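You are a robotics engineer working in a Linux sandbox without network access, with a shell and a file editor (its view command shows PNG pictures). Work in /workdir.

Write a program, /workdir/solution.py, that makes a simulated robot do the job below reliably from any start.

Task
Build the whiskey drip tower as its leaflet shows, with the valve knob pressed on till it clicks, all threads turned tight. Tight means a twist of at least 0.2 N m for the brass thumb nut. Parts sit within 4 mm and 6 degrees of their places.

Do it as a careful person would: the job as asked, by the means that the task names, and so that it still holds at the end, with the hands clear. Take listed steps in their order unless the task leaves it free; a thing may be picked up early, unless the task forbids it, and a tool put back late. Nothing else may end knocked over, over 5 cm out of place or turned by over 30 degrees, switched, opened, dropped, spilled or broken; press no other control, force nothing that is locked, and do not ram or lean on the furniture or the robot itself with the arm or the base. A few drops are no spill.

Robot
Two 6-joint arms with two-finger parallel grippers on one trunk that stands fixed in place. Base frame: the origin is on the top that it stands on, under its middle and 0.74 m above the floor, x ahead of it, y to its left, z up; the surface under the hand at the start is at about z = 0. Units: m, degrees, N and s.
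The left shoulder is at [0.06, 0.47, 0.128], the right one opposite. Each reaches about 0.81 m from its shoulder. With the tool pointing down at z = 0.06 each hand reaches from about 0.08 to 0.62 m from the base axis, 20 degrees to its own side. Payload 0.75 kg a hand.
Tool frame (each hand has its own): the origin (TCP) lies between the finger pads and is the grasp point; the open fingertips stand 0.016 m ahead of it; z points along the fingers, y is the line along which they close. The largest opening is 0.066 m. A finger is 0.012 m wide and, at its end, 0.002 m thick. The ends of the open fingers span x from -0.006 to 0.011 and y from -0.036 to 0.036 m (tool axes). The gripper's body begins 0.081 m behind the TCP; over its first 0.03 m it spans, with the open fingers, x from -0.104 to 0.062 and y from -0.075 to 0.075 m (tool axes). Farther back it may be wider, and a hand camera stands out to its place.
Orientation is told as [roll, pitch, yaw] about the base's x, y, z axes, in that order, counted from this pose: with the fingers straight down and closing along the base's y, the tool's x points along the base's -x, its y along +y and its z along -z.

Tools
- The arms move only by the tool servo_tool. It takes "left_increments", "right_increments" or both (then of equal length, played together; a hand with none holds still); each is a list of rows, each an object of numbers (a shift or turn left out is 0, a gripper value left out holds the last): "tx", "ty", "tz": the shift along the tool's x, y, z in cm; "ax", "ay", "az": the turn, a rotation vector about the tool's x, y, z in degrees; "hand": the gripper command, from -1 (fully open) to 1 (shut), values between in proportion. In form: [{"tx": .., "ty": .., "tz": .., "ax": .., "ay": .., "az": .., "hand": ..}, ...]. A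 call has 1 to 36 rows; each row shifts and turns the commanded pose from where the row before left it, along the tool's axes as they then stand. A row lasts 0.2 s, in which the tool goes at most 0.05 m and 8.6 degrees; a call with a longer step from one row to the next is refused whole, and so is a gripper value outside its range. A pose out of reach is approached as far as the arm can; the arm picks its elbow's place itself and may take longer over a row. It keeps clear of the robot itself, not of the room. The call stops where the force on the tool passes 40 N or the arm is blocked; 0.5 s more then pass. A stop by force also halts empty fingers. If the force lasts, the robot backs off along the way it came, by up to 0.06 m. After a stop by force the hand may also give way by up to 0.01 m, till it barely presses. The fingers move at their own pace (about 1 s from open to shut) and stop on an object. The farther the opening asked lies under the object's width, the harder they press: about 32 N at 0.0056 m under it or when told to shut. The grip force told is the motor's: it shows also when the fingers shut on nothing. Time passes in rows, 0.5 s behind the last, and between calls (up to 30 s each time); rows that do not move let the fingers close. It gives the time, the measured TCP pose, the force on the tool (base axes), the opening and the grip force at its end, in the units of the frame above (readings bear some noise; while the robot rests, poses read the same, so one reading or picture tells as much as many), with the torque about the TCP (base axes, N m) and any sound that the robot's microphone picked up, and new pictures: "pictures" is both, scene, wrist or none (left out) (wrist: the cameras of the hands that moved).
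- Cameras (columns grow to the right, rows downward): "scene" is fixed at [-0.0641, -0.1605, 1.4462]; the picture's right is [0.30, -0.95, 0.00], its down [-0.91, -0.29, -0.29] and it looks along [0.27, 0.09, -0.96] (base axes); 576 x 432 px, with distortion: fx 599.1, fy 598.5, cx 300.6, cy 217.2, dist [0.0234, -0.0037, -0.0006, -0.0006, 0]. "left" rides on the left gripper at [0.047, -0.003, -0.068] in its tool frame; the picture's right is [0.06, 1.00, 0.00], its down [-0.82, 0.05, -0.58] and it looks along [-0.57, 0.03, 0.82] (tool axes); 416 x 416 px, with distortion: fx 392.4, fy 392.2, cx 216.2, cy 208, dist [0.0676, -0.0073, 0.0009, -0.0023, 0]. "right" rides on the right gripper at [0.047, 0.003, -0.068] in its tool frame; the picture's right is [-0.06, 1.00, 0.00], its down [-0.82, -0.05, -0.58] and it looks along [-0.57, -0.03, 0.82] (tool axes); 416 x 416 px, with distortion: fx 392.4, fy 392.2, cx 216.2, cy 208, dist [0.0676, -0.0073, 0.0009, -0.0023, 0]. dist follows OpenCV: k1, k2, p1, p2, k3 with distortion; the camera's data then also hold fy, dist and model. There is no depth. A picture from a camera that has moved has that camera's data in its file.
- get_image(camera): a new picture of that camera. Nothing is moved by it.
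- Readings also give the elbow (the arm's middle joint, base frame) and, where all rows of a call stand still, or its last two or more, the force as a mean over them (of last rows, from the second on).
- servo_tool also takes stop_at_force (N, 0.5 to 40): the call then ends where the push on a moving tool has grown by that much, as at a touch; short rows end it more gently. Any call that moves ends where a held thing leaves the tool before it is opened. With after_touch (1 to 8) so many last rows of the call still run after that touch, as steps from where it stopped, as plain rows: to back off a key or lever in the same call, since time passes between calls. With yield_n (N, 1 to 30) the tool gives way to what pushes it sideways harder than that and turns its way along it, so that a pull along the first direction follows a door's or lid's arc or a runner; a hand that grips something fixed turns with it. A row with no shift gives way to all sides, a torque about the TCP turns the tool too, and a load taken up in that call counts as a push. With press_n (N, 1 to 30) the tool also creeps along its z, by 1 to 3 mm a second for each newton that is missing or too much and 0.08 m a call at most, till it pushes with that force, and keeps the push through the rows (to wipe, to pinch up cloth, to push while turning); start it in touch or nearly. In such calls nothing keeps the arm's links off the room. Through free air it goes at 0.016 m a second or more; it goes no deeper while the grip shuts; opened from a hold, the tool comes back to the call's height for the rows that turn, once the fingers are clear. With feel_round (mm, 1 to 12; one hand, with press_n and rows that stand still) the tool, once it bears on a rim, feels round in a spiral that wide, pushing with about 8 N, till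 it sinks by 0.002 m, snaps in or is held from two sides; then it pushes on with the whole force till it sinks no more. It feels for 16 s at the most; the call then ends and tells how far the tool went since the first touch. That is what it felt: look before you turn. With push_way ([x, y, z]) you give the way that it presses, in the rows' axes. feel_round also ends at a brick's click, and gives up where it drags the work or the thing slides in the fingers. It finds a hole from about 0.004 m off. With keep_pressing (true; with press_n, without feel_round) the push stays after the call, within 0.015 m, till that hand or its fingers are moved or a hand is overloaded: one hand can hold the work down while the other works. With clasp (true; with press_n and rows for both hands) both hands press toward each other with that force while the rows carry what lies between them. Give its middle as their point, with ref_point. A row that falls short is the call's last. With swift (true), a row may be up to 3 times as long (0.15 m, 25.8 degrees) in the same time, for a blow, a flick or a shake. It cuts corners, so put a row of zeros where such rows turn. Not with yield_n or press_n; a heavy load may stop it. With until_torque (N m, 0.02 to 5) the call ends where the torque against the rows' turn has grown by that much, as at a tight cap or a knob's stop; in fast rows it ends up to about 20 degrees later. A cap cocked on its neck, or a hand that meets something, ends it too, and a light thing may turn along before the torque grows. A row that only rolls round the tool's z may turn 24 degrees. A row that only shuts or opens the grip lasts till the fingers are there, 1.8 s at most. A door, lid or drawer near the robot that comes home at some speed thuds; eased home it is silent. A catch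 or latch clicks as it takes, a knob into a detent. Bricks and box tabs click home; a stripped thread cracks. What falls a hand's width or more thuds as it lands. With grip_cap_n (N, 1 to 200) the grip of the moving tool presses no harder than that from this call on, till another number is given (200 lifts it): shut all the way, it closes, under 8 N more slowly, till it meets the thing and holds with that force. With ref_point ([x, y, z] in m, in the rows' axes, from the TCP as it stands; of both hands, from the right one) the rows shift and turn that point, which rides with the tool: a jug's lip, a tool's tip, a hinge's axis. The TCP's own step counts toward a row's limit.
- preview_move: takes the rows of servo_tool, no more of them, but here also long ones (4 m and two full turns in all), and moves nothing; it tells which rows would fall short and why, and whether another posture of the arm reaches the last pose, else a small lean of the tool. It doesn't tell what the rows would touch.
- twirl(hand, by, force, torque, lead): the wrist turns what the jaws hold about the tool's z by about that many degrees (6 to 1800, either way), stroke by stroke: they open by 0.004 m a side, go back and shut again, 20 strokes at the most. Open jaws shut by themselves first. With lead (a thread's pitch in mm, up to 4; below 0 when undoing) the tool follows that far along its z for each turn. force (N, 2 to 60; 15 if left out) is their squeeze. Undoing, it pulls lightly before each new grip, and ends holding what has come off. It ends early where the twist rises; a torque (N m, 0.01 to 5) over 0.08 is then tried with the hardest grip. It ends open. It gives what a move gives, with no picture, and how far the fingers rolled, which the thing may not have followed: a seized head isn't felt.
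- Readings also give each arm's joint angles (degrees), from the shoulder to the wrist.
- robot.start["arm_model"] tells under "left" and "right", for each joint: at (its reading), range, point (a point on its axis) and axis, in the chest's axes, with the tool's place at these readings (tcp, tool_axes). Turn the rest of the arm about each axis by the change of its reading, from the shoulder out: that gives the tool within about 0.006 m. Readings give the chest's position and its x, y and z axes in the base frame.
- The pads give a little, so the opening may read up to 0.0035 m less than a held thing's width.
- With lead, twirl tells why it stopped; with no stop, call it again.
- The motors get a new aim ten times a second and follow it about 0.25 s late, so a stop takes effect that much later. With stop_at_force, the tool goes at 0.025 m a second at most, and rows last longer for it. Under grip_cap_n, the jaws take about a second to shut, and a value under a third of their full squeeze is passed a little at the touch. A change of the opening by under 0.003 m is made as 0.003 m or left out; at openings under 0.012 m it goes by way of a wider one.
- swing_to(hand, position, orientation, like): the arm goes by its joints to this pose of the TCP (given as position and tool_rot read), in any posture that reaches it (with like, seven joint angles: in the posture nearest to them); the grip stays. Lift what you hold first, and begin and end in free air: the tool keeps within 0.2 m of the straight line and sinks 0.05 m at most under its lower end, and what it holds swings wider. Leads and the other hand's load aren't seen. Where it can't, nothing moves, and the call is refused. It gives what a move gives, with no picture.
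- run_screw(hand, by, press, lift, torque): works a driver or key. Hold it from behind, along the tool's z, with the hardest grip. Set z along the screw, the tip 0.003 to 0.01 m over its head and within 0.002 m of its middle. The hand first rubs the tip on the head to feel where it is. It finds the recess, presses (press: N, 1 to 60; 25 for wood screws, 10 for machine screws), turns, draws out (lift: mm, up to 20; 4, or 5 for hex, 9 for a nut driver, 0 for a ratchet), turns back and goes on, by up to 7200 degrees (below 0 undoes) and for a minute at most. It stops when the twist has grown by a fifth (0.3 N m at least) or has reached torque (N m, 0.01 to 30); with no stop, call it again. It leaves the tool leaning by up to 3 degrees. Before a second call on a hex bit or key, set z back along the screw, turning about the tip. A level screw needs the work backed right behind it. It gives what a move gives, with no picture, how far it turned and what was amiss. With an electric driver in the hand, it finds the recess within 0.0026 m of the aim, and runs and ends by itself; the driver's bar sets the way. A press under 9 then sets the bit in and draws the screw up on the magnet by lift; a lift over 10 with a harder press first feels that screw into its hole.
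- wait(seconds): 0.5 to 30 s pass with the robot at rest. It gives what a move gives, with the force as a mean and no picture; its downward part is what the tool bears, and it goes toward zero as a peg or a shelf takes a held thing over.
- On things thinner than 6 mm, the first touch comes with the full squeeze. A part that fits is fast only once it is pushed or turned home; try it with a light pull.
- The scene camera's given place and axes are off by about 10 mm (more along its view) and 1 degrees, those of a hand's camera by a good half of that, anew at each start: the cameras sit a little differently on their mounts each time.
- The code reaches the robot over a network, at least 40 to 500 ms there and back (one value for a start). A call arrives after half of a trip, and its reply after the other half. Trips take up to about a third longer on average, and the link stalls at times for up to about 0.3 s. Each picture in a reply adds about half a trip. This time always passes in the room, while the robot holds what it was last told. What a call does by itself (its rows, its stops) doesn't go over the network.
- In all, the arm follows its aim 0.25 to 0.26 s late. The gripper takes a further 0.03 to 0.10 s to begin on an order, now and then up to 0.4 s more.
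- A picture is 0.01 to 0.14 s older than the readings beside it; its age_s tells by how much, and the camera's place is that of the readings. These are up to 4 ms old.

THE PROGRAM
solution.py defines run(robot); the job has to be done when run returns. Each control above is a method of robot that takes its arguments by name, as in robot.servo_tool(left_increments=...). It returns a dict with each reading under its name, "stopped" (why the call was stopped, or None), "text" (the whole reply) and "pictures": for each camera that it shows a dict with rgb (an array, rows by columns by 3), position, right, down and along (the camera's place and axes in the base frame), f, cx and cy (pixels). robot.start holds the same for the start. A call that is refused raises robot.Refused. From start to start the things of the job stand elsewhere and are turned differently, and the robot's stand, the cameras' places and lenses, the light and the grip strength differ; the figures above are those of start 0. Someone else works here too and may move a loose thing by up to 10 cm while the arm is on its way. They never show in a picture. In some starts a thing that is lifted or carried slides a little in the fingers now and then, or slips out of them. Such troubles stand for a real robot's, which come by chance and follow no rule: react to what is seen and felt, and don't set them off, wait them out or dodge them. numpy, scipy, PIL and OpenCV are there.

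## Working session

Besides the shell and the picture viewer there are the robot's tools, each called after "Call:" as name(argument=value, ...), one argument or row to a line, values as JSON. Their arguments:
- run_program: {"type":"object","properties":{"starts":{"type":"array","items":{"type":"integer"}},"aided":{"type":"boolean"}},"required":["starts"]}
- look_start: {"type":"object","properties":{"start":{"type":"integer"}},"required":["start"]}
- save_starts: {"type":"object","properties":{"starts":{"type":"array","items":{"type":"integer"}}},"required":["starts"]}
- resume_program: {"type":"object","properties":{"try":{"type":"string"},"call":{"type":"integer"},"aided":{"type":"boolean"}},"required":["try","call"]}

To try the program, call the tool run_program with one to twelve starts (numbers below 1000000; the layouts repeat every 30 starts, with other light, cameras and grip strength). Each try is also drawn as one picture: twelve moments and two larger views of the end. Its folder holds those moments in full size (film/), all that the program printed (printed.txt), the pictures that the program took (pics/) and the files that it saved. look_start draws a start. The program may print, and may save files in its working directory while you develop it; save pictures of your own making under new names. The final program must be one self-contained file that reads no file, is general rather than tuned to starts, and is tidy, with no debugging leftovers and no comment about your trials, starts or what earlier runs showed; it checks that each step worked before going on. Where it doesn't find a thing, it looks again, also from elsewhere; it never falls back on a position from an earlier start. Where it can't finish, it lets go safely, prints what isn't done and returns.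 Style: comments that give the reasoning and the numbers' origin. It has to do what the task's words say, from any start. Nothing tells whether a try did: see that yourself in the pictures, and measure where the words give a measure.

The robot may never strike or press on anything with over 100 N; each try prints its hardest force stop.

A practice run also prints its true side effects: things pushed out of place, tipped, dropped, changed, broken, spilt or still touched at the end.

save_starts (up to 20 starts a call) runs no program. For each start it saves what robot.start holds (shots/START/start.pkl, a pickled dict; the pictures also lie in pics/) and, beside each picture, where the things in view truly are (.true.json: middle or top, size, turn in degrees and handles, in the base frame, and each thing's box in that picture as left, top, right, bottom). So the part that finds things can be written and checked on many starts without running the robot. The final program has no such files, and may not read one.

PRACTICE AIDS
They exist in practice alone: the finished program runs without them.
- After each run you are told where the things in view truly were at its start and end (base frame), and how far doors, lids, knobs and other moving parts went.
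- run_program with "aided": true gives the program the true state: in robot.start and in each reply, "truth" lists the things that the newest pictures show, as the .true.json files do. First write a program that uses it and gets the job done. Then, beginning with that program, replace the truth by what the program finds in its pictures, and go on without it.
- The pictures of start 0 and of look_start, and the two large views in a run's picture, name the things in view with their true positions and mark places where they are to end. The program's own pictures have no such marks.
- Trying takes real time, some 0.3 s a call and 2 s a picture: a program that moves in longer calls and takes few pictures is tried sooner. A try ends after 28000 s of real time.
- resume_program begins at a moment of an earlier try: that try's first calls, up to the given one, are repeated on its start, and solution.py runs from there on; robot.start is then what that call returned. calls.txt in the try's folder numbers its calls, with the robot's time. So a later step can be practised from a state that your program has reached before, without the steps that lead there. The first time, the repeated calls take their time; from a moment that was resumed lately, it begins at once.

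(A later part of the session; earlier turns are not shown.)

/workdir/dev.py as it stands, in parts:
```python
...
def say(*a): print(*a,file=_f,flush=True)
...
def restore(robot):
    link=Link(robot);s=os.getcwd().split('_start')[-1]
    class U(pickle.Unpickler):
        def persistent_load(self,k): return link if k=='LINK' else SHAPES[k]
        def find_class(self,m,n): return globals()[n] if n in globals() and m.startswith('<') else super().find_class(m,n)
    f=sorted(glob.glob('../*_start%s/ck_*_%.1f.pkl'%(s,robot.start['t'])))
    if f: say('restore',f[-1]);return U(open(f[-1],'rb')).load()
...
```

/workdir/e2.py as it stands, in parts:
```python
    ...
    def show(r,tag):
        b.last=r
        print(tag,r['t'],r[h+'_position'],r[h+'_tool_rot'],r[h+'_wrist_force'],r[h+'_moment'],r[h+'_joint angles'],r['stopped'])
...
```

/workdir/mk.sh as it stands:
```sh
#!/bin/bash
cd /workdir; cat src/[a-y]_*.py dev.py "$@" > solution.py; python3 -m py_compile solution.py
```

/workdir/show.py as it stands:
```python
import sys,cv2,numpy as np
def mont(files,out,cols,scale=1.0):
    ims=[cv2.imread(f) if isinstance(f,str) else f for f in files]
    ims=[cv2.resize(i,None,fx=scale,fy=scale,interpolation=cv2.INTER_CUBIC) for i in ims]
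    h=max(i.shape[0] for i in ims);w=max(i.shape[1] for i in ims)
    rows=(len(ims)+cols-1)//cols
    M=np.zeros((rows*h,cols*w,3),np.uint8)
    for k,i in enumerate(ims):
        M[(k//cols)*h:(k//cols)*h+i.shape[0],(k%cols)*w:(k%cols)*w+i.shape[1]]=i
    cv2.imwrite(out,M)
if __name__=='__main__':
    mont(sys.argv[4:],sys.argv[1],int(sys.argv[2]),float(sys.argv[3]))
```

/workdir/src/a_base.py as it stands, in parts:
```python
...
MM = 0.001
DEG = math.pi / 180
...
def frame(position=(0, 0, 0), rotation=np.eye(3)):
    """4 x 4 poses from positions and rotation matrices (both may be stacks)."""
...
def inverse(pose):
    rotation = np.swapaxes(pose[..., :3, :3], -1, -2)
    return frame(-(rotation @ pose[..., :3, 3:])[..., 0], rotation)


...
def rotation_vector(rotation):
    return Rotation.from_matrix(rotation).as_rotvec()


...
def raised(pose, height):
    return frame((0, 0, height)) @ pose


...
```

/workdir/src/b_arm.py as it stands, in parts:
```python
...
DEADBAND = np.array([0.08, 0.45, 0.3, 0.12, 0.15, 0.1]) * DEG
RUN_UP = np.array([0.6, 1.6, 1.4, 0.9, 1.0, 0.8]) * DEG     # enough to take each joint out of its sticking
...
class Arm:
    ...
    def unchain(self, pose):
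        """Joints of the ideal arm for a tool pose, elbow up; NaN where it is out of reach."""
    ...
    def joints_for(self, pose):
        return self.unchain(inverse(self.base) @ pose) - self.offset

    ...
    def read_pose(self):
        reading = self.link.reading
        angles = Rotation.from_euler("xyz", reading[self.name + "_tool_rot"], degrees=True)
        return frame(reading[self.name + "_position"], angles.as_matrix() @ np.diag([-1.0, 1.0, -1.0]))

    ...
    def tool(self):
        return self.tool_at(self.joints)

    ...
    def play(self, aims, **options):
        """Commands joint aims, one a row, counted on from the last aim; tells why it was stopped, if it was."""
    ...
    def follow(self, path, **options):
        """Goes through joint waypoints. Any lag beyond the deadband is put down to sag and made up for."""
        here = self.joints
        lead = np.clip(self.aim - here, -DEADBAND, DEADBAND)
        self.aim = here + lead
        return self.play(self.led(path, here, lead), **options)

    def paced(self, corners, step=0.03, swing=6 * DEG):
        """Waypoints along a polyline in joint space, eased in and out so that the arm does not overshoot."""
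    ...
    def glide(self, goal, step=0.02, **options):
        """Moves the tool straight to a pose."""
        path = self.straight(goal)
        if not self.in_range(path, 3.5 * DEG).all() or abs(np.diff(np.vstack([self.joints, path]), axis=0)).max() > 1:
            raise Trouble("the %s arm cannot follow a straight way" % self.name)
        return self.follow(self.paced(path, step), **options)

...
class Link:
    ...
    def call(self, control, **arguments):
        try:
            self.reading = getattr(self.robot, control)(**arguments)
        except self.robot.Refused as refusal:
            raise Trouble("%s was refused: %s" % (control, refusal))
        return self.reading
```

Call:
resume_program(
  try="014_start7",
  call=111,
)

```text
start 7: the program ran to its end; ended at 445 s after 90 calls; force stops 0; side effects: to low1 is still touched; picture: runs/016_start7/film.png
truly, at the start (base frame, m): tower foot middle [0.369, 0.011, 0.125], turned -87.0 degrees; catch flask middle [0.259, -0.189, 0.042], turned 158.0 degrees; short copper spacer middle [0.218, 0.176, 0.052], turned -94.0 degrees; long black spacer middle [0.27, 0.198, 0.062], turned -94.0 degrees; short copper spacer middle [0.221, 0.226, 0.052], turned -94.0 degrees; long black spacer middle [0.273, 0.248, 0.062], turned -94.0 degrees; short copper spacer middle [0.225, 0.276, 0.052], turned -94.0 degrees; long black spacer middle [0.277, 0.298, 0.062], turned -94.0 degrees; walnut tower deck middle [0.413, 0.354, 0.024], turned -94.0 degrees; walnut tower deck middle [0.403, 0.203, 0.024], turned -94.0 degrees; clear spice jar middle [0.518, -0.324, 0.043], turned -97.0 degrees; stem filter middle [0.349, -0.131, 0.047], turned 177.0 degrees; spice basket middle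 [0.533, -0.407, 0.036], turned -26.0 degrees; drip spreader middle [0.109, -0.337, 0.008], turned -162.0 degrees; amber whiskey tank middle [0.226, -0.011, 0.041], turned -83.0 degrees; valve rod middle [0.49, -0.27, 0.057], turned -90.0 degrees
truly, at the end (base frame, m): tower foot middle [0.369, 0.011, 0.125], turned -87.0 degrees; catch flask middle [0.364, 0.011, 0.052], turned -81.0 degrees; short copper spacer middle [0.42, 0.013, 0.193], turned 169.0 degrees; long black spacer middle [0.27, 0.198, 0.062], turned -94.0 degrees; short copper spacer middle [0.221, 0.226, 0.052], turned -94.0 degrees; long black spacer middle [0.273, 0.248, 0.062], turned -94.0 degrees; short copper spacer middle [0.225, 0.276, 0.052], turned -94.0 degrees; long black spacer middle [0.277, 0.298, 0.062], turned -94.0 degrees; walnut tower deck middle [0.413, 0.354, 0.024], turned -94.0 degrees; walnut tower deck middle [0.403, 0.203, 0.024], turned -94.0 degrees; clear spice jar middle [0.518, -0.324, 0.043], turned -97.0 degrees; stem filter middle [0.349, -0.131, 0.047], turned 177.0 degrees; spice basket middle [0.533, -0.407, 0.036], turned -26.0 degrees; drip spreader middle [0.109, -0.337, 0.008], turned -162.0 degrees; amber whiskey tank middle [0.226, -0.011, 0.041], turned -83.0 degrees; valve rod middle [0.49, -0.27, 0.057], turned -90.0 degrees
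```

```bash
cd /workdir; cat > last.sh <<'EOF'
#!/bin/bash
d=$(ls -d /workdir/runs/* | tail -1); echo $d; cat $d/log.txt | cut -c1-220 | tail -${1:-200}
EOF
chmod +x last.sh; ./last.sh
```

```text
/workdir/runs/016_start7
STEP 0 catch flask right -64 fall 0 at [ 256.08 -188.95    8.18]
   refit catch flask [ 2.13  0.49 -1.26] z 6.9 tilt 0.8 score 0.40
      [1]
   refit catch flask [ 0.06 -0.35  0.21] z 7.1 tilt 0.7 score 0.42
      [2]
      arrive [-0.92  1.28 -0.65] [ 0.06  0.27 -0.44  0.38  0.1  -0.22]
      arrive [ 0.49  0.98 -0.25] [-0.12  0.08 -0.15 -0.06 -0.16 -0.17]
      arrive [-0.   -0.02 -0.13] [ 0.07  0.06  0.12 -0.23  0.02  0.06]
      go_on [ 0.6   0.01 -0.29] F [-0.9  0.8  2.2] 
   gripped 28.5 33.2 [0.12 0.3  1.7 ]
   in hand [ 0.47 -0.37 -2.5 ] [ 0.27  0.1  -0.56] score 0.26
      [3]
      arrive [ 0.84 -1.21  0.98] [-0.17 -0.14  0.06 -0.07  0.12 -0.16]
      arrive [-0.85  0.98 -0.12] [ 0.09  0.23 -0.33 -0.03  0.32 -0.01]
      arrive [-0.04  0.19 -0.01] [ 0.   -0.03  0.21  0.39 -0.13 -0.12]
   measure: load-entry [ 1.44  1.35 13.24] tilt [-1.5 -1. ] seat moved [-0.2 -0.4 -1.1] scores 0.46 0.63 2 yaw -150.06
      [4]
      arrive [ 0.09 -0.73  0.77] [-0.02 -0.25  0.13 -0.27 -0.11 -0.05]
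      arrive [ 0.71 -0.44 -0.8 ] [-0.12  0.2  -0.11  0.08  0.19 -0.09]
      arrive [0.1  0.66 0.08] [ 0.03  0.16 -0.26  0.    0.14 -0.15]
      arrive [ 0.11 -0.53 -0.51] [-0.05 -0.01  0.13  0.05 -0.02 -0.12]
      arrive [-0.9   0.26  0.28] [ 0.07  0.04 -0.18 -0.24  0.23  0.39]
   measure: load-entry [ 1.34 -0.45  6.38] tilt [0.17 0.17] seat moved [-0.3  -0.37 -0.58] scores 0.43 0.62 2 yaw -150.53
      [5]
      arrive [ 0.12 -0.41  1.75] [-0.04 -0.3   0.27  0.21 -0.12 -0.01]
      arrive [ 0.51 -0.62  0.05] [-0.1   0.07 -0.2  -0.26  0.23 -0.25]
      arrive [-0.38 -0.21 -0.25] [ 0.   -0.05  0.19  0.12 -0.05 -0.08]
      arrive [-0.09  0.68  0.04] [ 0.07  0.06 -0.18 -0.11 -0.02  0.09]
      arrive [ 0.12 -0.41  0.34] [-0.03 -0.1   0.07 -0.07 -0.03  0.05]
== keep hover0 336.9 cpu 7
      go_on [-0.23 -0.81 -1.  ] F [0.8 0.2 1.8] 
      go_on [-0.43 -1.11 -3.01] F [-0.1 -1.6  4.4] 
== keep done0 350.2 cpu 7
STEP 1 short copper spacer left 50 fall 0 at [214.38 176.75   7.97]
   refit short copper spacer [-0.12 -0.52 -0.96] z 7.0 tilt 0.2 score 0.79
      [6]
   refit short copper spacer [0.26 0.28 0.09] z 7.1 tilt 0.1 score 0.83
      [7]
      arrive [ 2.46 -1.49  1.48] [-0.51 -0.42 -0.04 -0.19 -0.66 -0.23]
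      arrive [ 0.   -1.54  0.84] [ 0.02  0.51 -0.71  0.09  0.69 -0.16]
      arrive [ 0.35  1.04 -0.21] [-0.03 -0.4   0.52 -0.18 -0.48  0.15]
      arrive [-0.38 -0.07 -0.37] [ 0.13  0.25 -0.1  -0.05  0.25  0.14]
      go_on [-0.24 -0.2   0.4 ] F [-0.2 -0.8  0.9] 
   gripped 14.399999999999999 32.9 [ 0.42  0.07 -1.29]
   in hand [0.19 0.91 0.41] [-0.28 -0.03 -0.34] score 0.76
      [8]
      arrive [-4.25  4.27 11.97] [-0.11 -1.26 -0.05  0.12  0.57 -0.07]
      arrive [-0.04  0.67  0.82] [-0.13 -0.35  0.59  0.39 -0.41 -0.36]
   measure: load-entry [ 0.26  0.36 12.11] tilt [-0.13 -0.24] seat moved [-0.24 -0.4  -0.72] scores 0.81 0.68 2 yaw -9.91
      [9]
      arrive [0.15 0.42 0.27] [ 0.03  0.27 -0.72 -0.42  0.66  0.49]
      arrive [-0.68 -0.62  1.46] [ 0.04  0.07 -0.31  0.15  0.16 -0.05]
      arrive [ 0.2  -0.15 -0.43] [-0.05 -0.04  0.24  0.22 -0.21 -0.37]
   measure: load-entry [-1.66  0.89  4.95] tilt [ 0.1 -0.2] seat moved [ 1.41 -0.3   0.62] scores 0.81 0.55 2 yaw -9.72
      [10]
      arrive [ 1.15 -0.12  0.7 ] [-0.08  0.18 -0.36  0.02  0.04  0.13]
      arrive [0.54 1.19 0.9 ] [-0.19  0.05 -0.25  0.16  0.35 -0.22]
      arrive [-0.73 -1.29 -0.77] [ 0.24  0.11 -0.12 -0.32 -0.03  0.19]
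      arrive [0.73 0.58 0.1 ] [-0.2   0.11 -0.12  0.37  0.18 -0.16]
      arrive [-0.25  0.1   0.81] [-0.01  0.03 -0.19  0.03  0.17  0.05]
== keep hover1 437.1 cpu 9
      go_on [ 1.37 -0.56 -2.45] F [ 6.1 -4.6  3.6] 
      go_on [ 0.81  0.3  -1.04] F [ 5.2 -4.8  3.4] 
      go_on [ 0.74  0.66 -1.12] F [ 3.7 -3.9  2.3] 
      go_on [ 1.05  0.52 -1.69] F [ 3.9 -3.1  1.8] 
      go_on [ 1.02  0.58 -8.15] F [-0.8  0.8  2.9] 
Traceback (most recent call last):
  File "solution.py", line 1567, in run
    try: run1(robot)
         ~~~~^^^^^^^
  File "solution.py", line 1608, in run1
    for k in range(2): do(b,k)
                       ~~^^^^^
  File "solution.py", line 1601, in do
    if m[2]<-.004: raise Trouble('blocked')
                   ^^^^^^^^^^^^^^^^^^^^^^^^
<run_path>.Trouble: blocked
```

```bash
cd /workdir; cat > dbg.sh <<'EOF'
#!/bin/bash
# dbg.sh run cols scale n...
cd /workdir; r=$(ls -d runs/$1* | tail -1); c=$2; s=$3; shift 3; f=""
for n in "$@"; do f="$f $(ls $r/dbg/$(printf %03d $n)_*.jpg)"; done
python3 show.py v/a.png $c $s $f
EOF
chmod +x dbg.sh; ./dbg.sh 016 2 0.9 2 3 4 5 9 10
```

```text
(no output)
```

View /workdir/v/a.png

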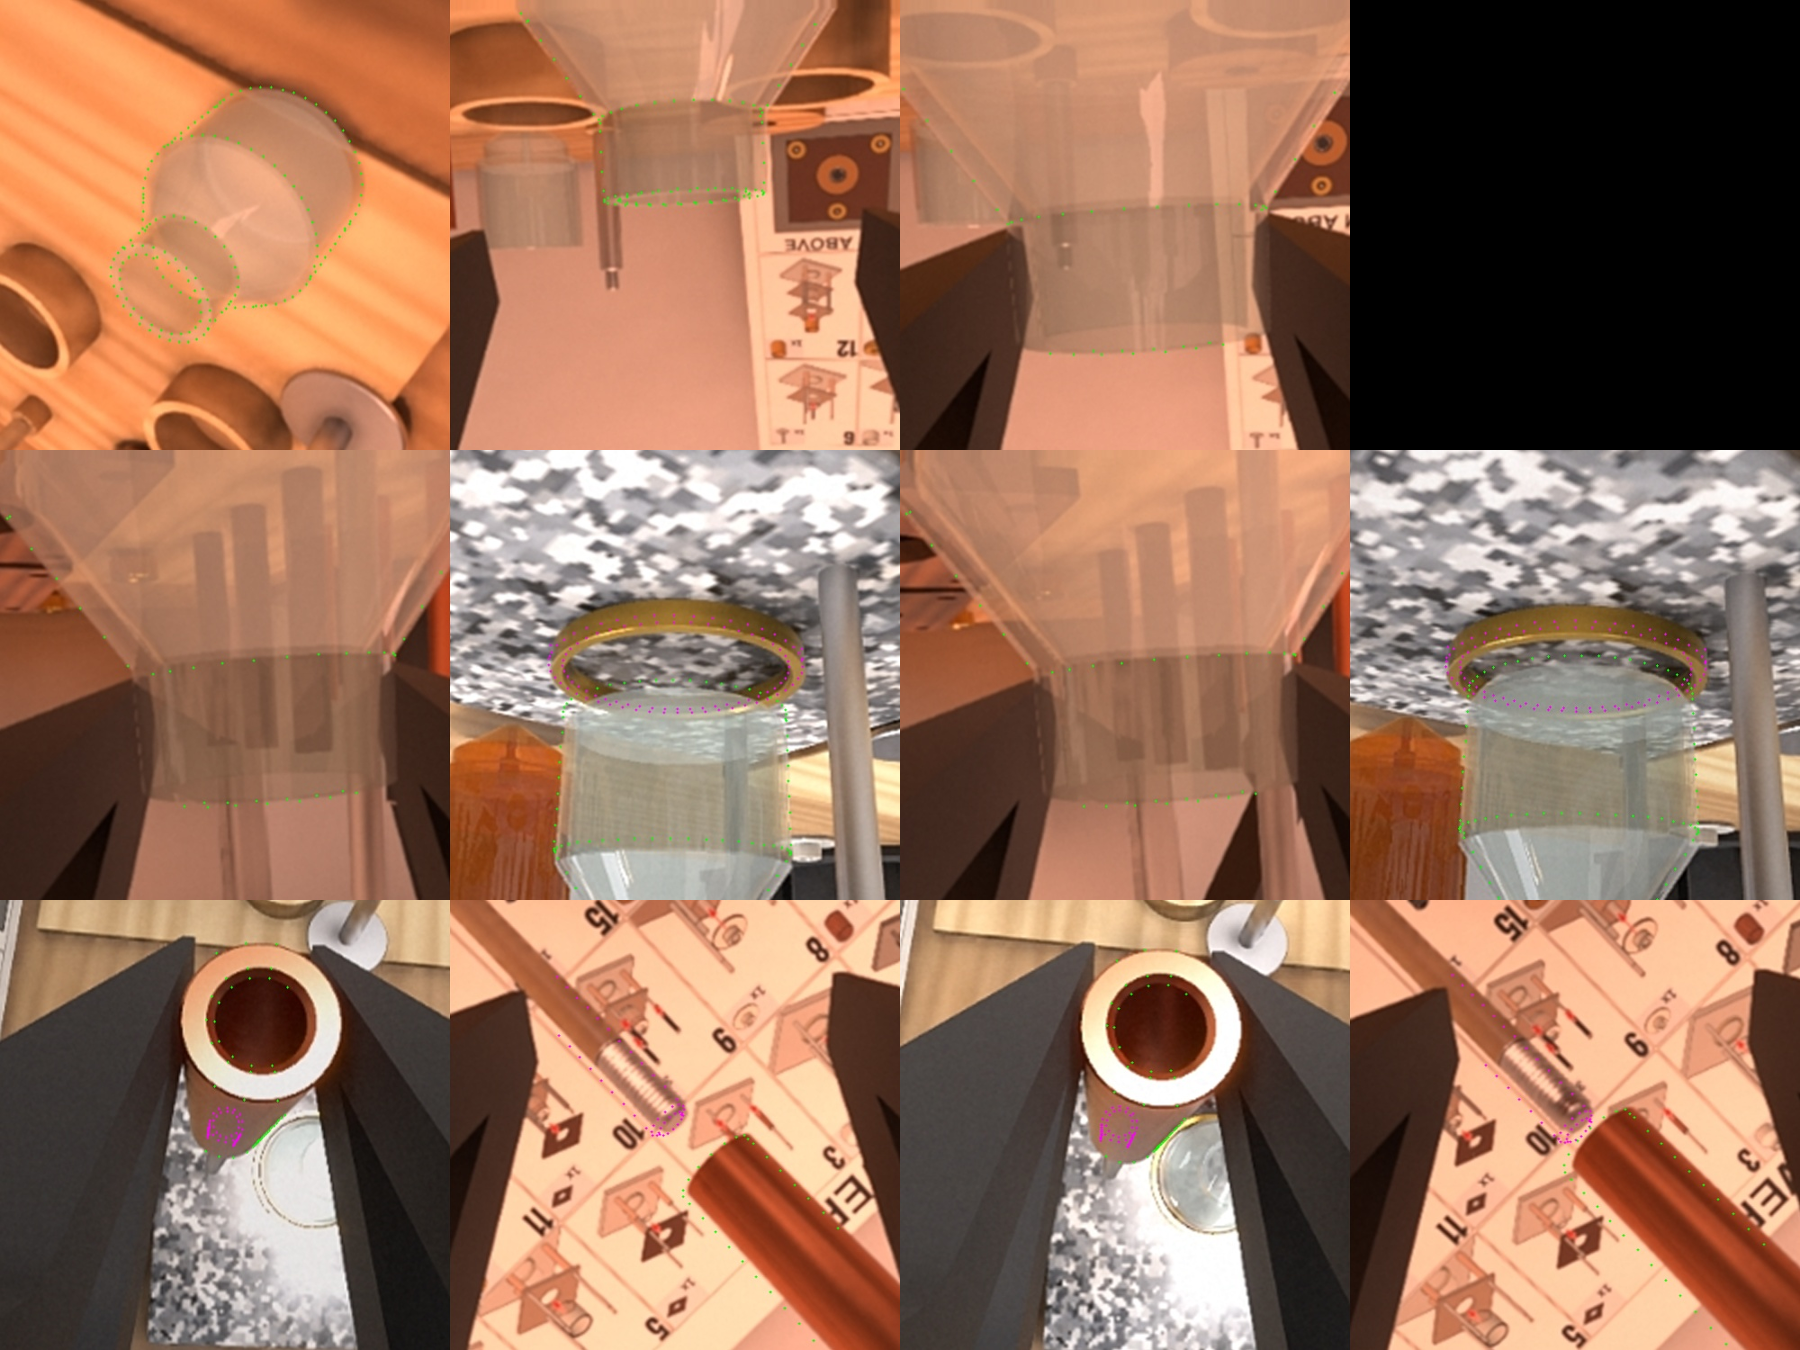

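```bash
cd /workdir; cat > at.sh <<'EOF'
#!/bin/bash
# at.sh run tag -> call number
cd /workdir; r=$(ls -d runs/$1* | tail -1); for f in $r/ck_$2*; do t=${f##*_}; t=${t%.pkl}; echo $(basename $r) $(basename $f) $(grep " $t s " $r/calls.txt | head -1); done
EOF
chmod +x at.sh; ./at.sh 016 ''; cat > e9.py <<'EOF'
def run1(robot):
    b,x=restore(robot);arm=x['arm'];rng=np.random.default_rng(0)
    g0=raised(arm.tool,.03);arm.glide(g0)
    def ramp(kind,first,start,end):
        if kind=='A': return [first,first,(first+start)/2,start,(start+end)/2,end]
        if kind[0]=='L': n=int(kind[1]);return [first,first]+[first+(end-first)*(k+1)/n for k in range(n)]
        if kind[0]=='W': n=int(kind[1]);return [first]*5+[first+(end-first)*(k+1)/n for k in range(n)]
        if kind[0]=='B': n=int(kind[1]);first=end+2*(first-end);return [first]*3+[first+(end-first)*(k+1)/n for k in range(n)]
    for kind,gain in (('A',0),('A',.5),('L1',0),('L1',.7),('L3',0),('L3',.7),('W3',0),('W3',.7),('B3',0),('B3',.7),('L8',0),('L8',.7)):
        M=[];Q=[]
        for k in range(4):
            goal=frame(rng.uniform(-2,2,3)*MM)@g0
            end,start=arm.joints_for(np.array([goal,raised(goal,.014)]));sense=np.where(end>start,1,-1)
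            first=start-sense*np.maximum(RUN_UP-abs(end-start),0);R=np.array(ramp(kind,first,start,end))
            arm.follow(arm.paced([first]));trim=sense*DEADBAND;m=[];q=[]
            for i in range(5):
                arm.play(R+trim);m.append((goal[:3,3]-arm.tool[:3,3])/MM);q.append((end-arm.joints)/DEG);trim=trim+gain*(end-arm.joints)
            M.append(m);Q.append(q)
        M=np.array(M);Q=np.array(Q)
        if gain==0: say(kind,'repeat: xyz sd',M[:,1:].std(1,ddof=1).mean(0),'joint sd',Q[:,1:].std(1,ddof=1).mean(0),'first-rest',abs(M[:,0]-M[:,1:].mean(1)).mean(0),'mean',Q.mean((0,1)))
        else: say(kind,gain,'horizontal rms by iteration',np.sqrt((M[...,:2]**2).sum(-1).mean(0)),'joint rms late',np.sqrt((Q[:,2:]**2).mean((0,1))))
    say((end-start)/DEG,end/DEG)
EOF
./mk.sh e9.py
```

```text
016_start7 ck_done0_350.2.pkl 158 350.2 s servo_tool
016_start7 ck_hover0_336.9.pkl 153 336.9 s servo_tool
016_start7 ck_hover1_437.1.pkl 196 437.1 s servo_tool
```

Call:
resume_program(
  try="016_start7",
  call=196,
)

```text
start 7: the program ran to its end; ended at 1048 s after 289 calls; force stops 0; side effects: to low1 is still touched; picture: runs/017_start7/film.png
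truly, at the start (base frame, m): tower foot middle [0.369, 0.011, 0.125], turned -87.0 degrees; catch flask middle [0.259, -0.189, 0.042], turned 158.0 degrees; short copper spacer middle [0.218, 0.176, 0.052], turned -94.0 degrees; long black spacer middle [0.27, 0.198, 0.062], turned -94.0 degrees; short copper spacer middle [0.221, 0.226, 0.052], turned -94.0 degrees; long black spacer middle [0.273, 0.248, 0.062], turned -94.0 degrees; short copper spacer middle [0.225, 0.276, 0.052], turned -94.0 degrees; long black spacer middle [0.277, 0.298, 0.062], turned -94.0 degrees; walnut tower deck middle [0.413, 0.354, 0.024], turned -94.0 degrees; walnut tower deck middle [0.403, 0.203, 0.024], turned -94.0 degrees; clear spice jar middle [0.518, -0.324, 0.043], turned -97.0 degrees; stem filter middle [0.349, -0.131, 0.047], turned 177.0 degrees; spice basket middle [0.533, -0.407, 0.036], turned -26.0 degrees; drip spreader middle [0.109, -0.337, 0.008], turned -162.0 degrees; amber whiskey tank middle [0.226, -0.011, 0.041], turned -83.0 degrees; valve rod middle [0.49, -0.27, 0.057], turned -90.0 degrees
truly, at the end (base frame, m): tower foot middle [0.369, 0.011, 0.125], turned -87.0 degrees; catch flask middle [0.364, 0.011, 0.052], turned -81.0 degrees; short copper spacer middle [0.422, 0.015, 0.321], turned 168.0 degrees; long black spacer middle [0.27, 0.198, 0.062], turned -94.0 degrees; short copper spacer middle [0.221, 0.226, 0.052], turned -94.0 degrees; long black spacer middle [0.273, 0.248, 0.062], turned -94.0 degrees; short copper spacer middle [0.225, 0.276, 0.052], turned -94.0 degrees; long black spacer middle [0.277, 0.298, 0.062], turned -94.0 degrees; walnut tower deck middle [0.413, 0.354, 0.024], turned -94.0 degrees; walnut tower deck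 middle [0.403, 0.203, 0.024], turned -94.0 degrees; clear spice jar middle [0.518, -0.324, 0.043], turned -97.0 degrees; spice basket middle [0.533, -0.407, 0.036], turned -26.0 degrees; drip spreader middle [0.109, -0.337, 0.008], turned -162.0 degrees; amber whiskey tank middle [0.226, -0.011, 0.041], turned -83.0 degrees; valve rod middle [0.49, -0.27, 0.057], turned -90.0 degrees; tank lid middle [0.476, -0.189, 0.018], turned -88.0 degrees
```

```bash
cd /workdir; ./last.sh
```

```text
/workdir/runs/017_start7
restore ../016_start7/ck_hover1_437.1.pkl
A repeat: xyz sd [0.6  0.63 0.5 ] joint sd [0.08 0.29 0.56 0.19 0.28 0.22] first-rest [0.33 0.79 0.69] mean [ 0.15 -0.48  0.57  0.09 -0.3  -0.28]
A 0.5 horizontal rms by iteration [1.27 1.02 0.84 0.93 0.81] joint rms late [0.08 0.34 0.63 0.15 0.39 0.29]
L1 repeat: xyz sd [0.47 0.56 0.38] joint sd [0.08 0.25 0.47 0.17 0.31 0.16] first-rest [0.74 1.21 1.  ] mean [ 0.15  0.22 -0.13 -0.2   0.08  0.12]
L1 0.7 horizontal rms by iteration [1.93 0.79 1.15 1.   1.41] joint rms late [0.11 0.41 0.75 0.15 0.42 0.3 ]
L3 repeat: xyz sd [0.32 0.48 0.49] joint sd [0.06 0.13 0.26 0.11 0.19 0.19] first-rest [0.49 0.17 0.26] mean [ 0.13  0.39  0.08 -0.1  -0.05  0.18]
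L3 0.7 horizontal rms by iteration [0.69 0.66 0.72 0.89 0.85] joint rms late [0.06 0.28 0.53 0.14 0.28 0.26]
W3 repeat: xyz sd [0.51 0.43 0.42] joint sd [0.08 0.22 0.38 0.15 0.27 0.22] first-rest [0.61 0.38 0.57] mean [ 0.05  0.34 -0.58 -0.14  0.29  0.11]
W3 0.7 horizontal rms by iteration [3.05 0.87 0.87 0.79 0.74] joint rms late [0.08 0.43 0.9  0.18 0.54 0.41]
B3 repeat: xyz sd [0.43 0.72 0.65] joint sd [0.1  0.19 0.42 0.16 0.28 0.23] first-rest [0.47 0.79 0.45] mean [ 0.07  0.4  -0.46 -0.12  0.34  0.15]
B3 0.7 horizontal rms by iteration [1.07 1.45 0.57 0.85 0.7 ] joint rms late [0.09 0.27 0.58 0.21 0.37 0.22]
L8 repeat: xyz sd [0.4  0.33 0.45] joint sd [0.04 0.27 0.52 0.1  0.31 0.14] first-rest [0.38 0.57 0.29] mean [-0.    0.14 -0.02 -0.01  0.11 -0.02]
L8 0.7 horizontal rms by iteration [0.6  0.92 0.61 0.71 0.88] joint rms late [0.07 0.26 0.49 0.12 0.38 0.28]
[-0.01 -2.75  7.68  0.53 -4.09 -2.81] [ 40.51  26.12  40.34  34.77  75.91 141.4 ]
```

```bash
cd /workdir; cat > e9.py <<'EOF'
def run1(robot):
    b,x=restore(robot);arm=x['arm'];rng=np.random.default_rng(0)
    goal=raised(arm.tool,.03);arm.glide(goal)
    def rep(tag):
        told=np.delete(b.link.reading[arm.name+'_joint angles'],2);p=arm.read_pose()
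        e=inverse(ref)@p
        say(tag,(p[:3,3]-ref[:3,3])/MM,rotation_vector(e[:3,:3])/DEG,'told',told-ref_t,'ik-told',arm.unchain(p)/DEG-told)
    ref=arm.read_pose();ref_t=np.delete(b.link.reading[arm.name+'_joint angles'],2)
    end,start=arm.joints_for(np.array([goal,raised(goal,.014)]));sense=np.where(end>start,1,-1)
    first=start-sense*np.maximum(RUN_UP-abs(end-start),0);R=np.array([first,first]+[first+(end-first)*(k+1)/6 for k in range(6)])
    for i in range(10): arm.play(R+sense*DEADBAND);rep('ramp')
    for i in range(4): b.link.call('wait',seconds=1);rep('wait')
    for i in range(5): arm.play([arm.aim]);rep('zero')
    for i in range(6): arm.play([arm.aim+(end-start)/14]);rep('1mm')
    say(b.link.reading['text'])
EOF
./mk.sh e9.py
```

```text
(no output)
```

Call:
resume_program(
  try="016_start7",
  call=196,
)

```text
start 7: the program ran to its end; ended at 486 s after 26 calls; force stops 0; side effects: to low1 is still touched; picture: runs/018_start7/film.png
truly, at the start (base frame, m): tower foot middle [0.369, 0.011, 0.125], turned -87.0 degrees; catch flask middle [0.259, -0.189, 0.042], turned 158.0 degrees; short copper spacer middle [0.218, 0.176, 0.052], turned -94.0 degrees; long black spacer middle [0.27, 0.198, 0.062], turned -94.0 degrees; short copper spacer middle [0.221, 0.226, 0.052], turned -94.0 degrees; long black spacer middle [0.273, 0.248, 0.062], turned -94.0 degrees; short copper spacer middle [0.225, 0.276, 0.052], turned -94.0 degrees; long black spacer middle [0.277, 0.298, 0.062], turned -94.0 degrees; walnut tower deck middle [0.413, 0.354, 0.024], turned -94.0 degrees; walnut tower deck middle [0.403, 0.203, 0.024], turned -94.0 degrees; clear spice jar middle [0.518, -0.324, 0.043], turned -97.0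 degrees; stem filter middle [0.349, -0.131, 0.047], turned 177.0 degrees; spice basket middle [0.533, -0.407, 0.036], turned -26.0 degrees; drip spreader middle [0.109, -0.337, 0.008], turned -162.0 degrees; amber whiskey tank middle [0.226, -0.011, 0.041], turned -83.0 degrees; valve rod middle [0.49, -0.27, 0.057], turned -90.0 degrees
truly, at the end (base frame, m): tower foot middle [0.369, 0.011, 0.125], turned -87.0 degrees; catch flask middle [0.364, 0.011, 0.052], turned -81.0 degrees; short copper spacer middle [0.421, 0.016, 0.325], turned 169.0 degrees; long black spacer middle [0.27, 0.198, 0.062], turned -94.0 degrees; short copper spacer middle [0.221, 0.226, 0.052], turned -94.0 degrees; long black spacer middle [0.273, 0.248, 0.062], turned -94.0 degrees; short copper spacer middle [0.225, 0.276, 0.052], turned -94.0 degrees; long black spacer middle [0.277, 0.298, 0.062], turned -94.0 degrees; walnut tower deck middle [0.413, 0.354, 0.024], turned -94.0 degrees; walnut tower deck middle [0.403, 0.203, 0.024], turned -94.0 degrees; clear spice jar middle [0.518, -0.324, 0.043], turned -97.0 degrees; stem filter middle [0.349, -0.131, 0.047], turned 177.0 degrees; spice basket middle [0.533, -0.407, 0.036], turned -26.0 degrees; drip spreader middle [0.109, -0.337, 0.008], turned -162.0 degrees; amber whiskey tank middle [0.226, -0.011, 0.041], turned -83.0 degrees; valve rod middle [0.49, -0.27, 0.057], turned -90.0 degrees
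```

```bash
cd /workdir; ./last.sh
```

```text
/workdir/runs/018_start7
restore ../016_start7/ck_hover1_437.1.pkl
ramp [ 2.  -1.9 -6. ] [-0.29 -0.78 -0.31] told [ 0.   1.2 -1.1 -0.2  0.8  0.4] ik-told [ 0.06 -0.03  0.03 -0.09  0.    0.09]
ramp [ 2.9 -1.  -6.3] [ 0.03 -0.78 -0.25] told [ 0.   0.9 -0.4 -0.4  0.4  0.2] ik-told [ 0.    0.   -0.17 -0.09  0.05  0.11]
ramp [ 3.1 -1.4 -6.3] [-0.03 -0.87 -0.45] told [ 0.   1.1 -0.9 -0.4  0.6  0.5] ik-told [ 0.02  0.09 -0.2  -0.13  0.14  0.16]
ramp [ 3.7 -0.9 -6.1] [-0.04 -0.79 -0.19] told [-0.1  1.2 -1.1 -0.4  0.7  0.3] ik-told [ 0.01 -0.   -0.   -0.    0.05  0.  ]
ramp [ 2.9 -1.3 -6.1] [ 0.06 -0.79 -0.19] told [ 0.1  0.9 -0.5 -0.5  0.3  0.2] ik-told [-0.06  0.09 -0.26 -0.04  0.2   0.15]
ramp [ 2.2 -2.  -6.5] [-0.2  -0.75 -0.63] told [ 0.1  0.9 -0.5 -0.2  0.4  0.6] ik-told [-0.02  0.17 -0.28 -0.13  0.17  0.12]
ramp [ 3.5 -1.2 -6.1] [-0.23 -0.57 -0.42] told [-0.1  1.  -0.6 -0.1  0.4  0.2] ik-told [-0.05  0.14 -0.28  0.05  0.18  0.13]
ramp [ 3.  -0.7 -5.6] [ 0.01 -0.48 -0.29] told [-0.1  0.7 -0.1 -0.2  0.1  0.1] ik-told [ 0.01 -0.02 -0.07  0.01  0.03  0.02]
ramp [ 3.2 -1.  -5.1] [-0.05 -0.66 -0.49] told [ 0.   1.1 -1.1 -0.3  0.7  0.6] ik-told [-0.07  0.02 -0.02 -0.04  0.01  0.06]
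ramp [ 3.1 -1.7 -5.6] [ 0.01 -0.68 -0.3 ] told [ 0.   1.2 -1.1 -0.4  0.6  0.5] ik-told [ 0.03 -0.06  0.05 -0.05 -0.03  0.01]
wait [ 3.3 -1.2 -5.7] [ 0.01 -0.68 -0.3 ] told [-0.1  1.  -0.8 -0.4  0.5  0.3] ik-told [ 0.07  0.06 -0.1  -0.    0.04  0.12]
wait [ 3.3 -1.2 -5.6] [ 0.01 -0.68 -0.3 ] told [-0.1  1.  -0.8 -0.4  0.5  0.3] ik-told [ 0.07  0.08 -0.15 -0.01  0.07  0.14]
wait [ 3.3 -1.2 -5.6] [ 0.01 -0.68 -0.3 ] told [-0.1  1.  -0.8 -0.4  0.5  0.3] ik-told [ 0.07  0.08 -0.15 -0.01  0.07  0.14]
wait [ 3.3 -1.2 -5.6] [ 0.01 -0.68 -0.3 ] told [-0.1  1.  -0.8 -0.4  0.5  0.3] ik-told [ 0.07  0.08 -0.15 -0.01  0.07  0.14]
zero [ 3.3 -1.2 -5.6] [ 0.01 -0.68 -0.3 ] told [-0.1  1.  -0.8 -0.4  0.5  0.3] ik-told [ 0.07  0.08 -0.15 -0.01  0.07  0.14]
zero [ 3.3 -1.2 -5.6] [ 0.01 -0.68 -0.3 ] told [-0.1  1.  -0.8 -0.4  0.5  0.3] ik-told [ 0.07  0.08 -0.15 -0.01  0.07  0.14]
zero [ 3.3 -1.2 -5.6] [ 0.01 -0.68 -0.3 ] told [-0.1  1.  -0.8 -0.4  0.5  0.3] ik-told [ 0.07  0.08 -0.15 -0.01  0.07  0.14]
zero [ 3.3 -1.2 -5.6] [ 0.01 -0.68 -0.3 ] told [-0.1  1.  -0.8 -0.4  0.5  0.3] ik-told [ 0.07  0.08 -0.15 -0.01  0.07  0.14]
zero [ 3.2 -1.2 -5.6] [ 0.01 -0.68 -0.3 ] told [-0.1  1.  -0.8 -0.4  0.5  0.3] ik-told [ 0.07  0.05 -0.1  -0.01  0.05  0.13]
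1mm [ 3.5 -1.2 -7.5] [-0.01 -0.67 -0.37] told [-0.1  0.9 -0.2 -0.3  0.2  0.1] ik-told [ 0.04 -0.05  0.03  0.01 -0.07  0.05]
1mm [ 2.9 -0.7 -8.1] [-0.09 -0.68 -0.3 ] told [-0.1  0.5  0.6 -0.2 -0.2 -0.2] ik-told [ 0.02  0.06 -0.15  0.03  0.14  0.07]
1mm [ 2.6  0.2 -9.2] [-0.01 -0.67 -0.37] told [-0.1  0.2  1.4 -0.1 -0.5 -0.5] ik-told [-0.02 -0.14  0.1  -0.02 -0.05  0.08]
1mm [ 2.5  0.6 -9.7] [ 0.07 -0.67 -0.43] told [-0.1 -0.1  1.8 -0.1 -0.7 -0.6] ik-told [-0.03 -0.09  0.21 -0.04 -0.12  0.1 ]
1mm [  3.2   0.3 -11.3] [-0.01 -0.67 -0.37] told [-0.1 -0.1  2.2  0.  -1.  -0.8] ik-told [-0.08 -0.   -0.   -0.01  0.04  0.02]
1mm [  2.5   0.6 -13. ] [-0.01 -0.67 -0.37] told [-0.2 -0.6  3.3  0.1 -1.5 -1.2] ik-told [ 0.05  0.04 -0.   -0.02 -0.    0.05]
t: 485.9
left_position: [0.4194, 0.0188, 0.3607]
left_tool_rot: [4.7, 50.9, 100.0]
left_wrist_force: [7.6, -6.0, 3.7]
left_moment: [0.12, 0.02, -0.05]
left_grip_width: 0.0144
left_grip_force: 33.0
left_joint angles: [40.3, 24.4, 0.0, 44.1, 35.4, 74.0, 139.9]
left_elbow: [0.1959, 0.355, 0.376]
right_position: [0.3666, 0.0193, 0.2741]
right_tool_rot: [45.3, -22.1, -36.2]
right_wrist_force: [-0.7, -2.3, -1.7]
right_moment: [-0.08, -0.02, -0.04]
right_grip_width: 0.0372
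right_grip_force: 0.1
right_joint angles: [66.1, 16.9, 0.0, 71.9, -31.6, 51.3, 103.9]
right_elbow: [0.1182, -0.3382, 0.3979]
left joints allow a turn about the tool's z of: [310.0, -30.0]
chest position: [0.0001, 0.0, 0.128]
chest axes: [[1.0, 0.0, 0.0], [0.0, 1.0, 0.0], [0.0, 0.0, 1.0]]
```

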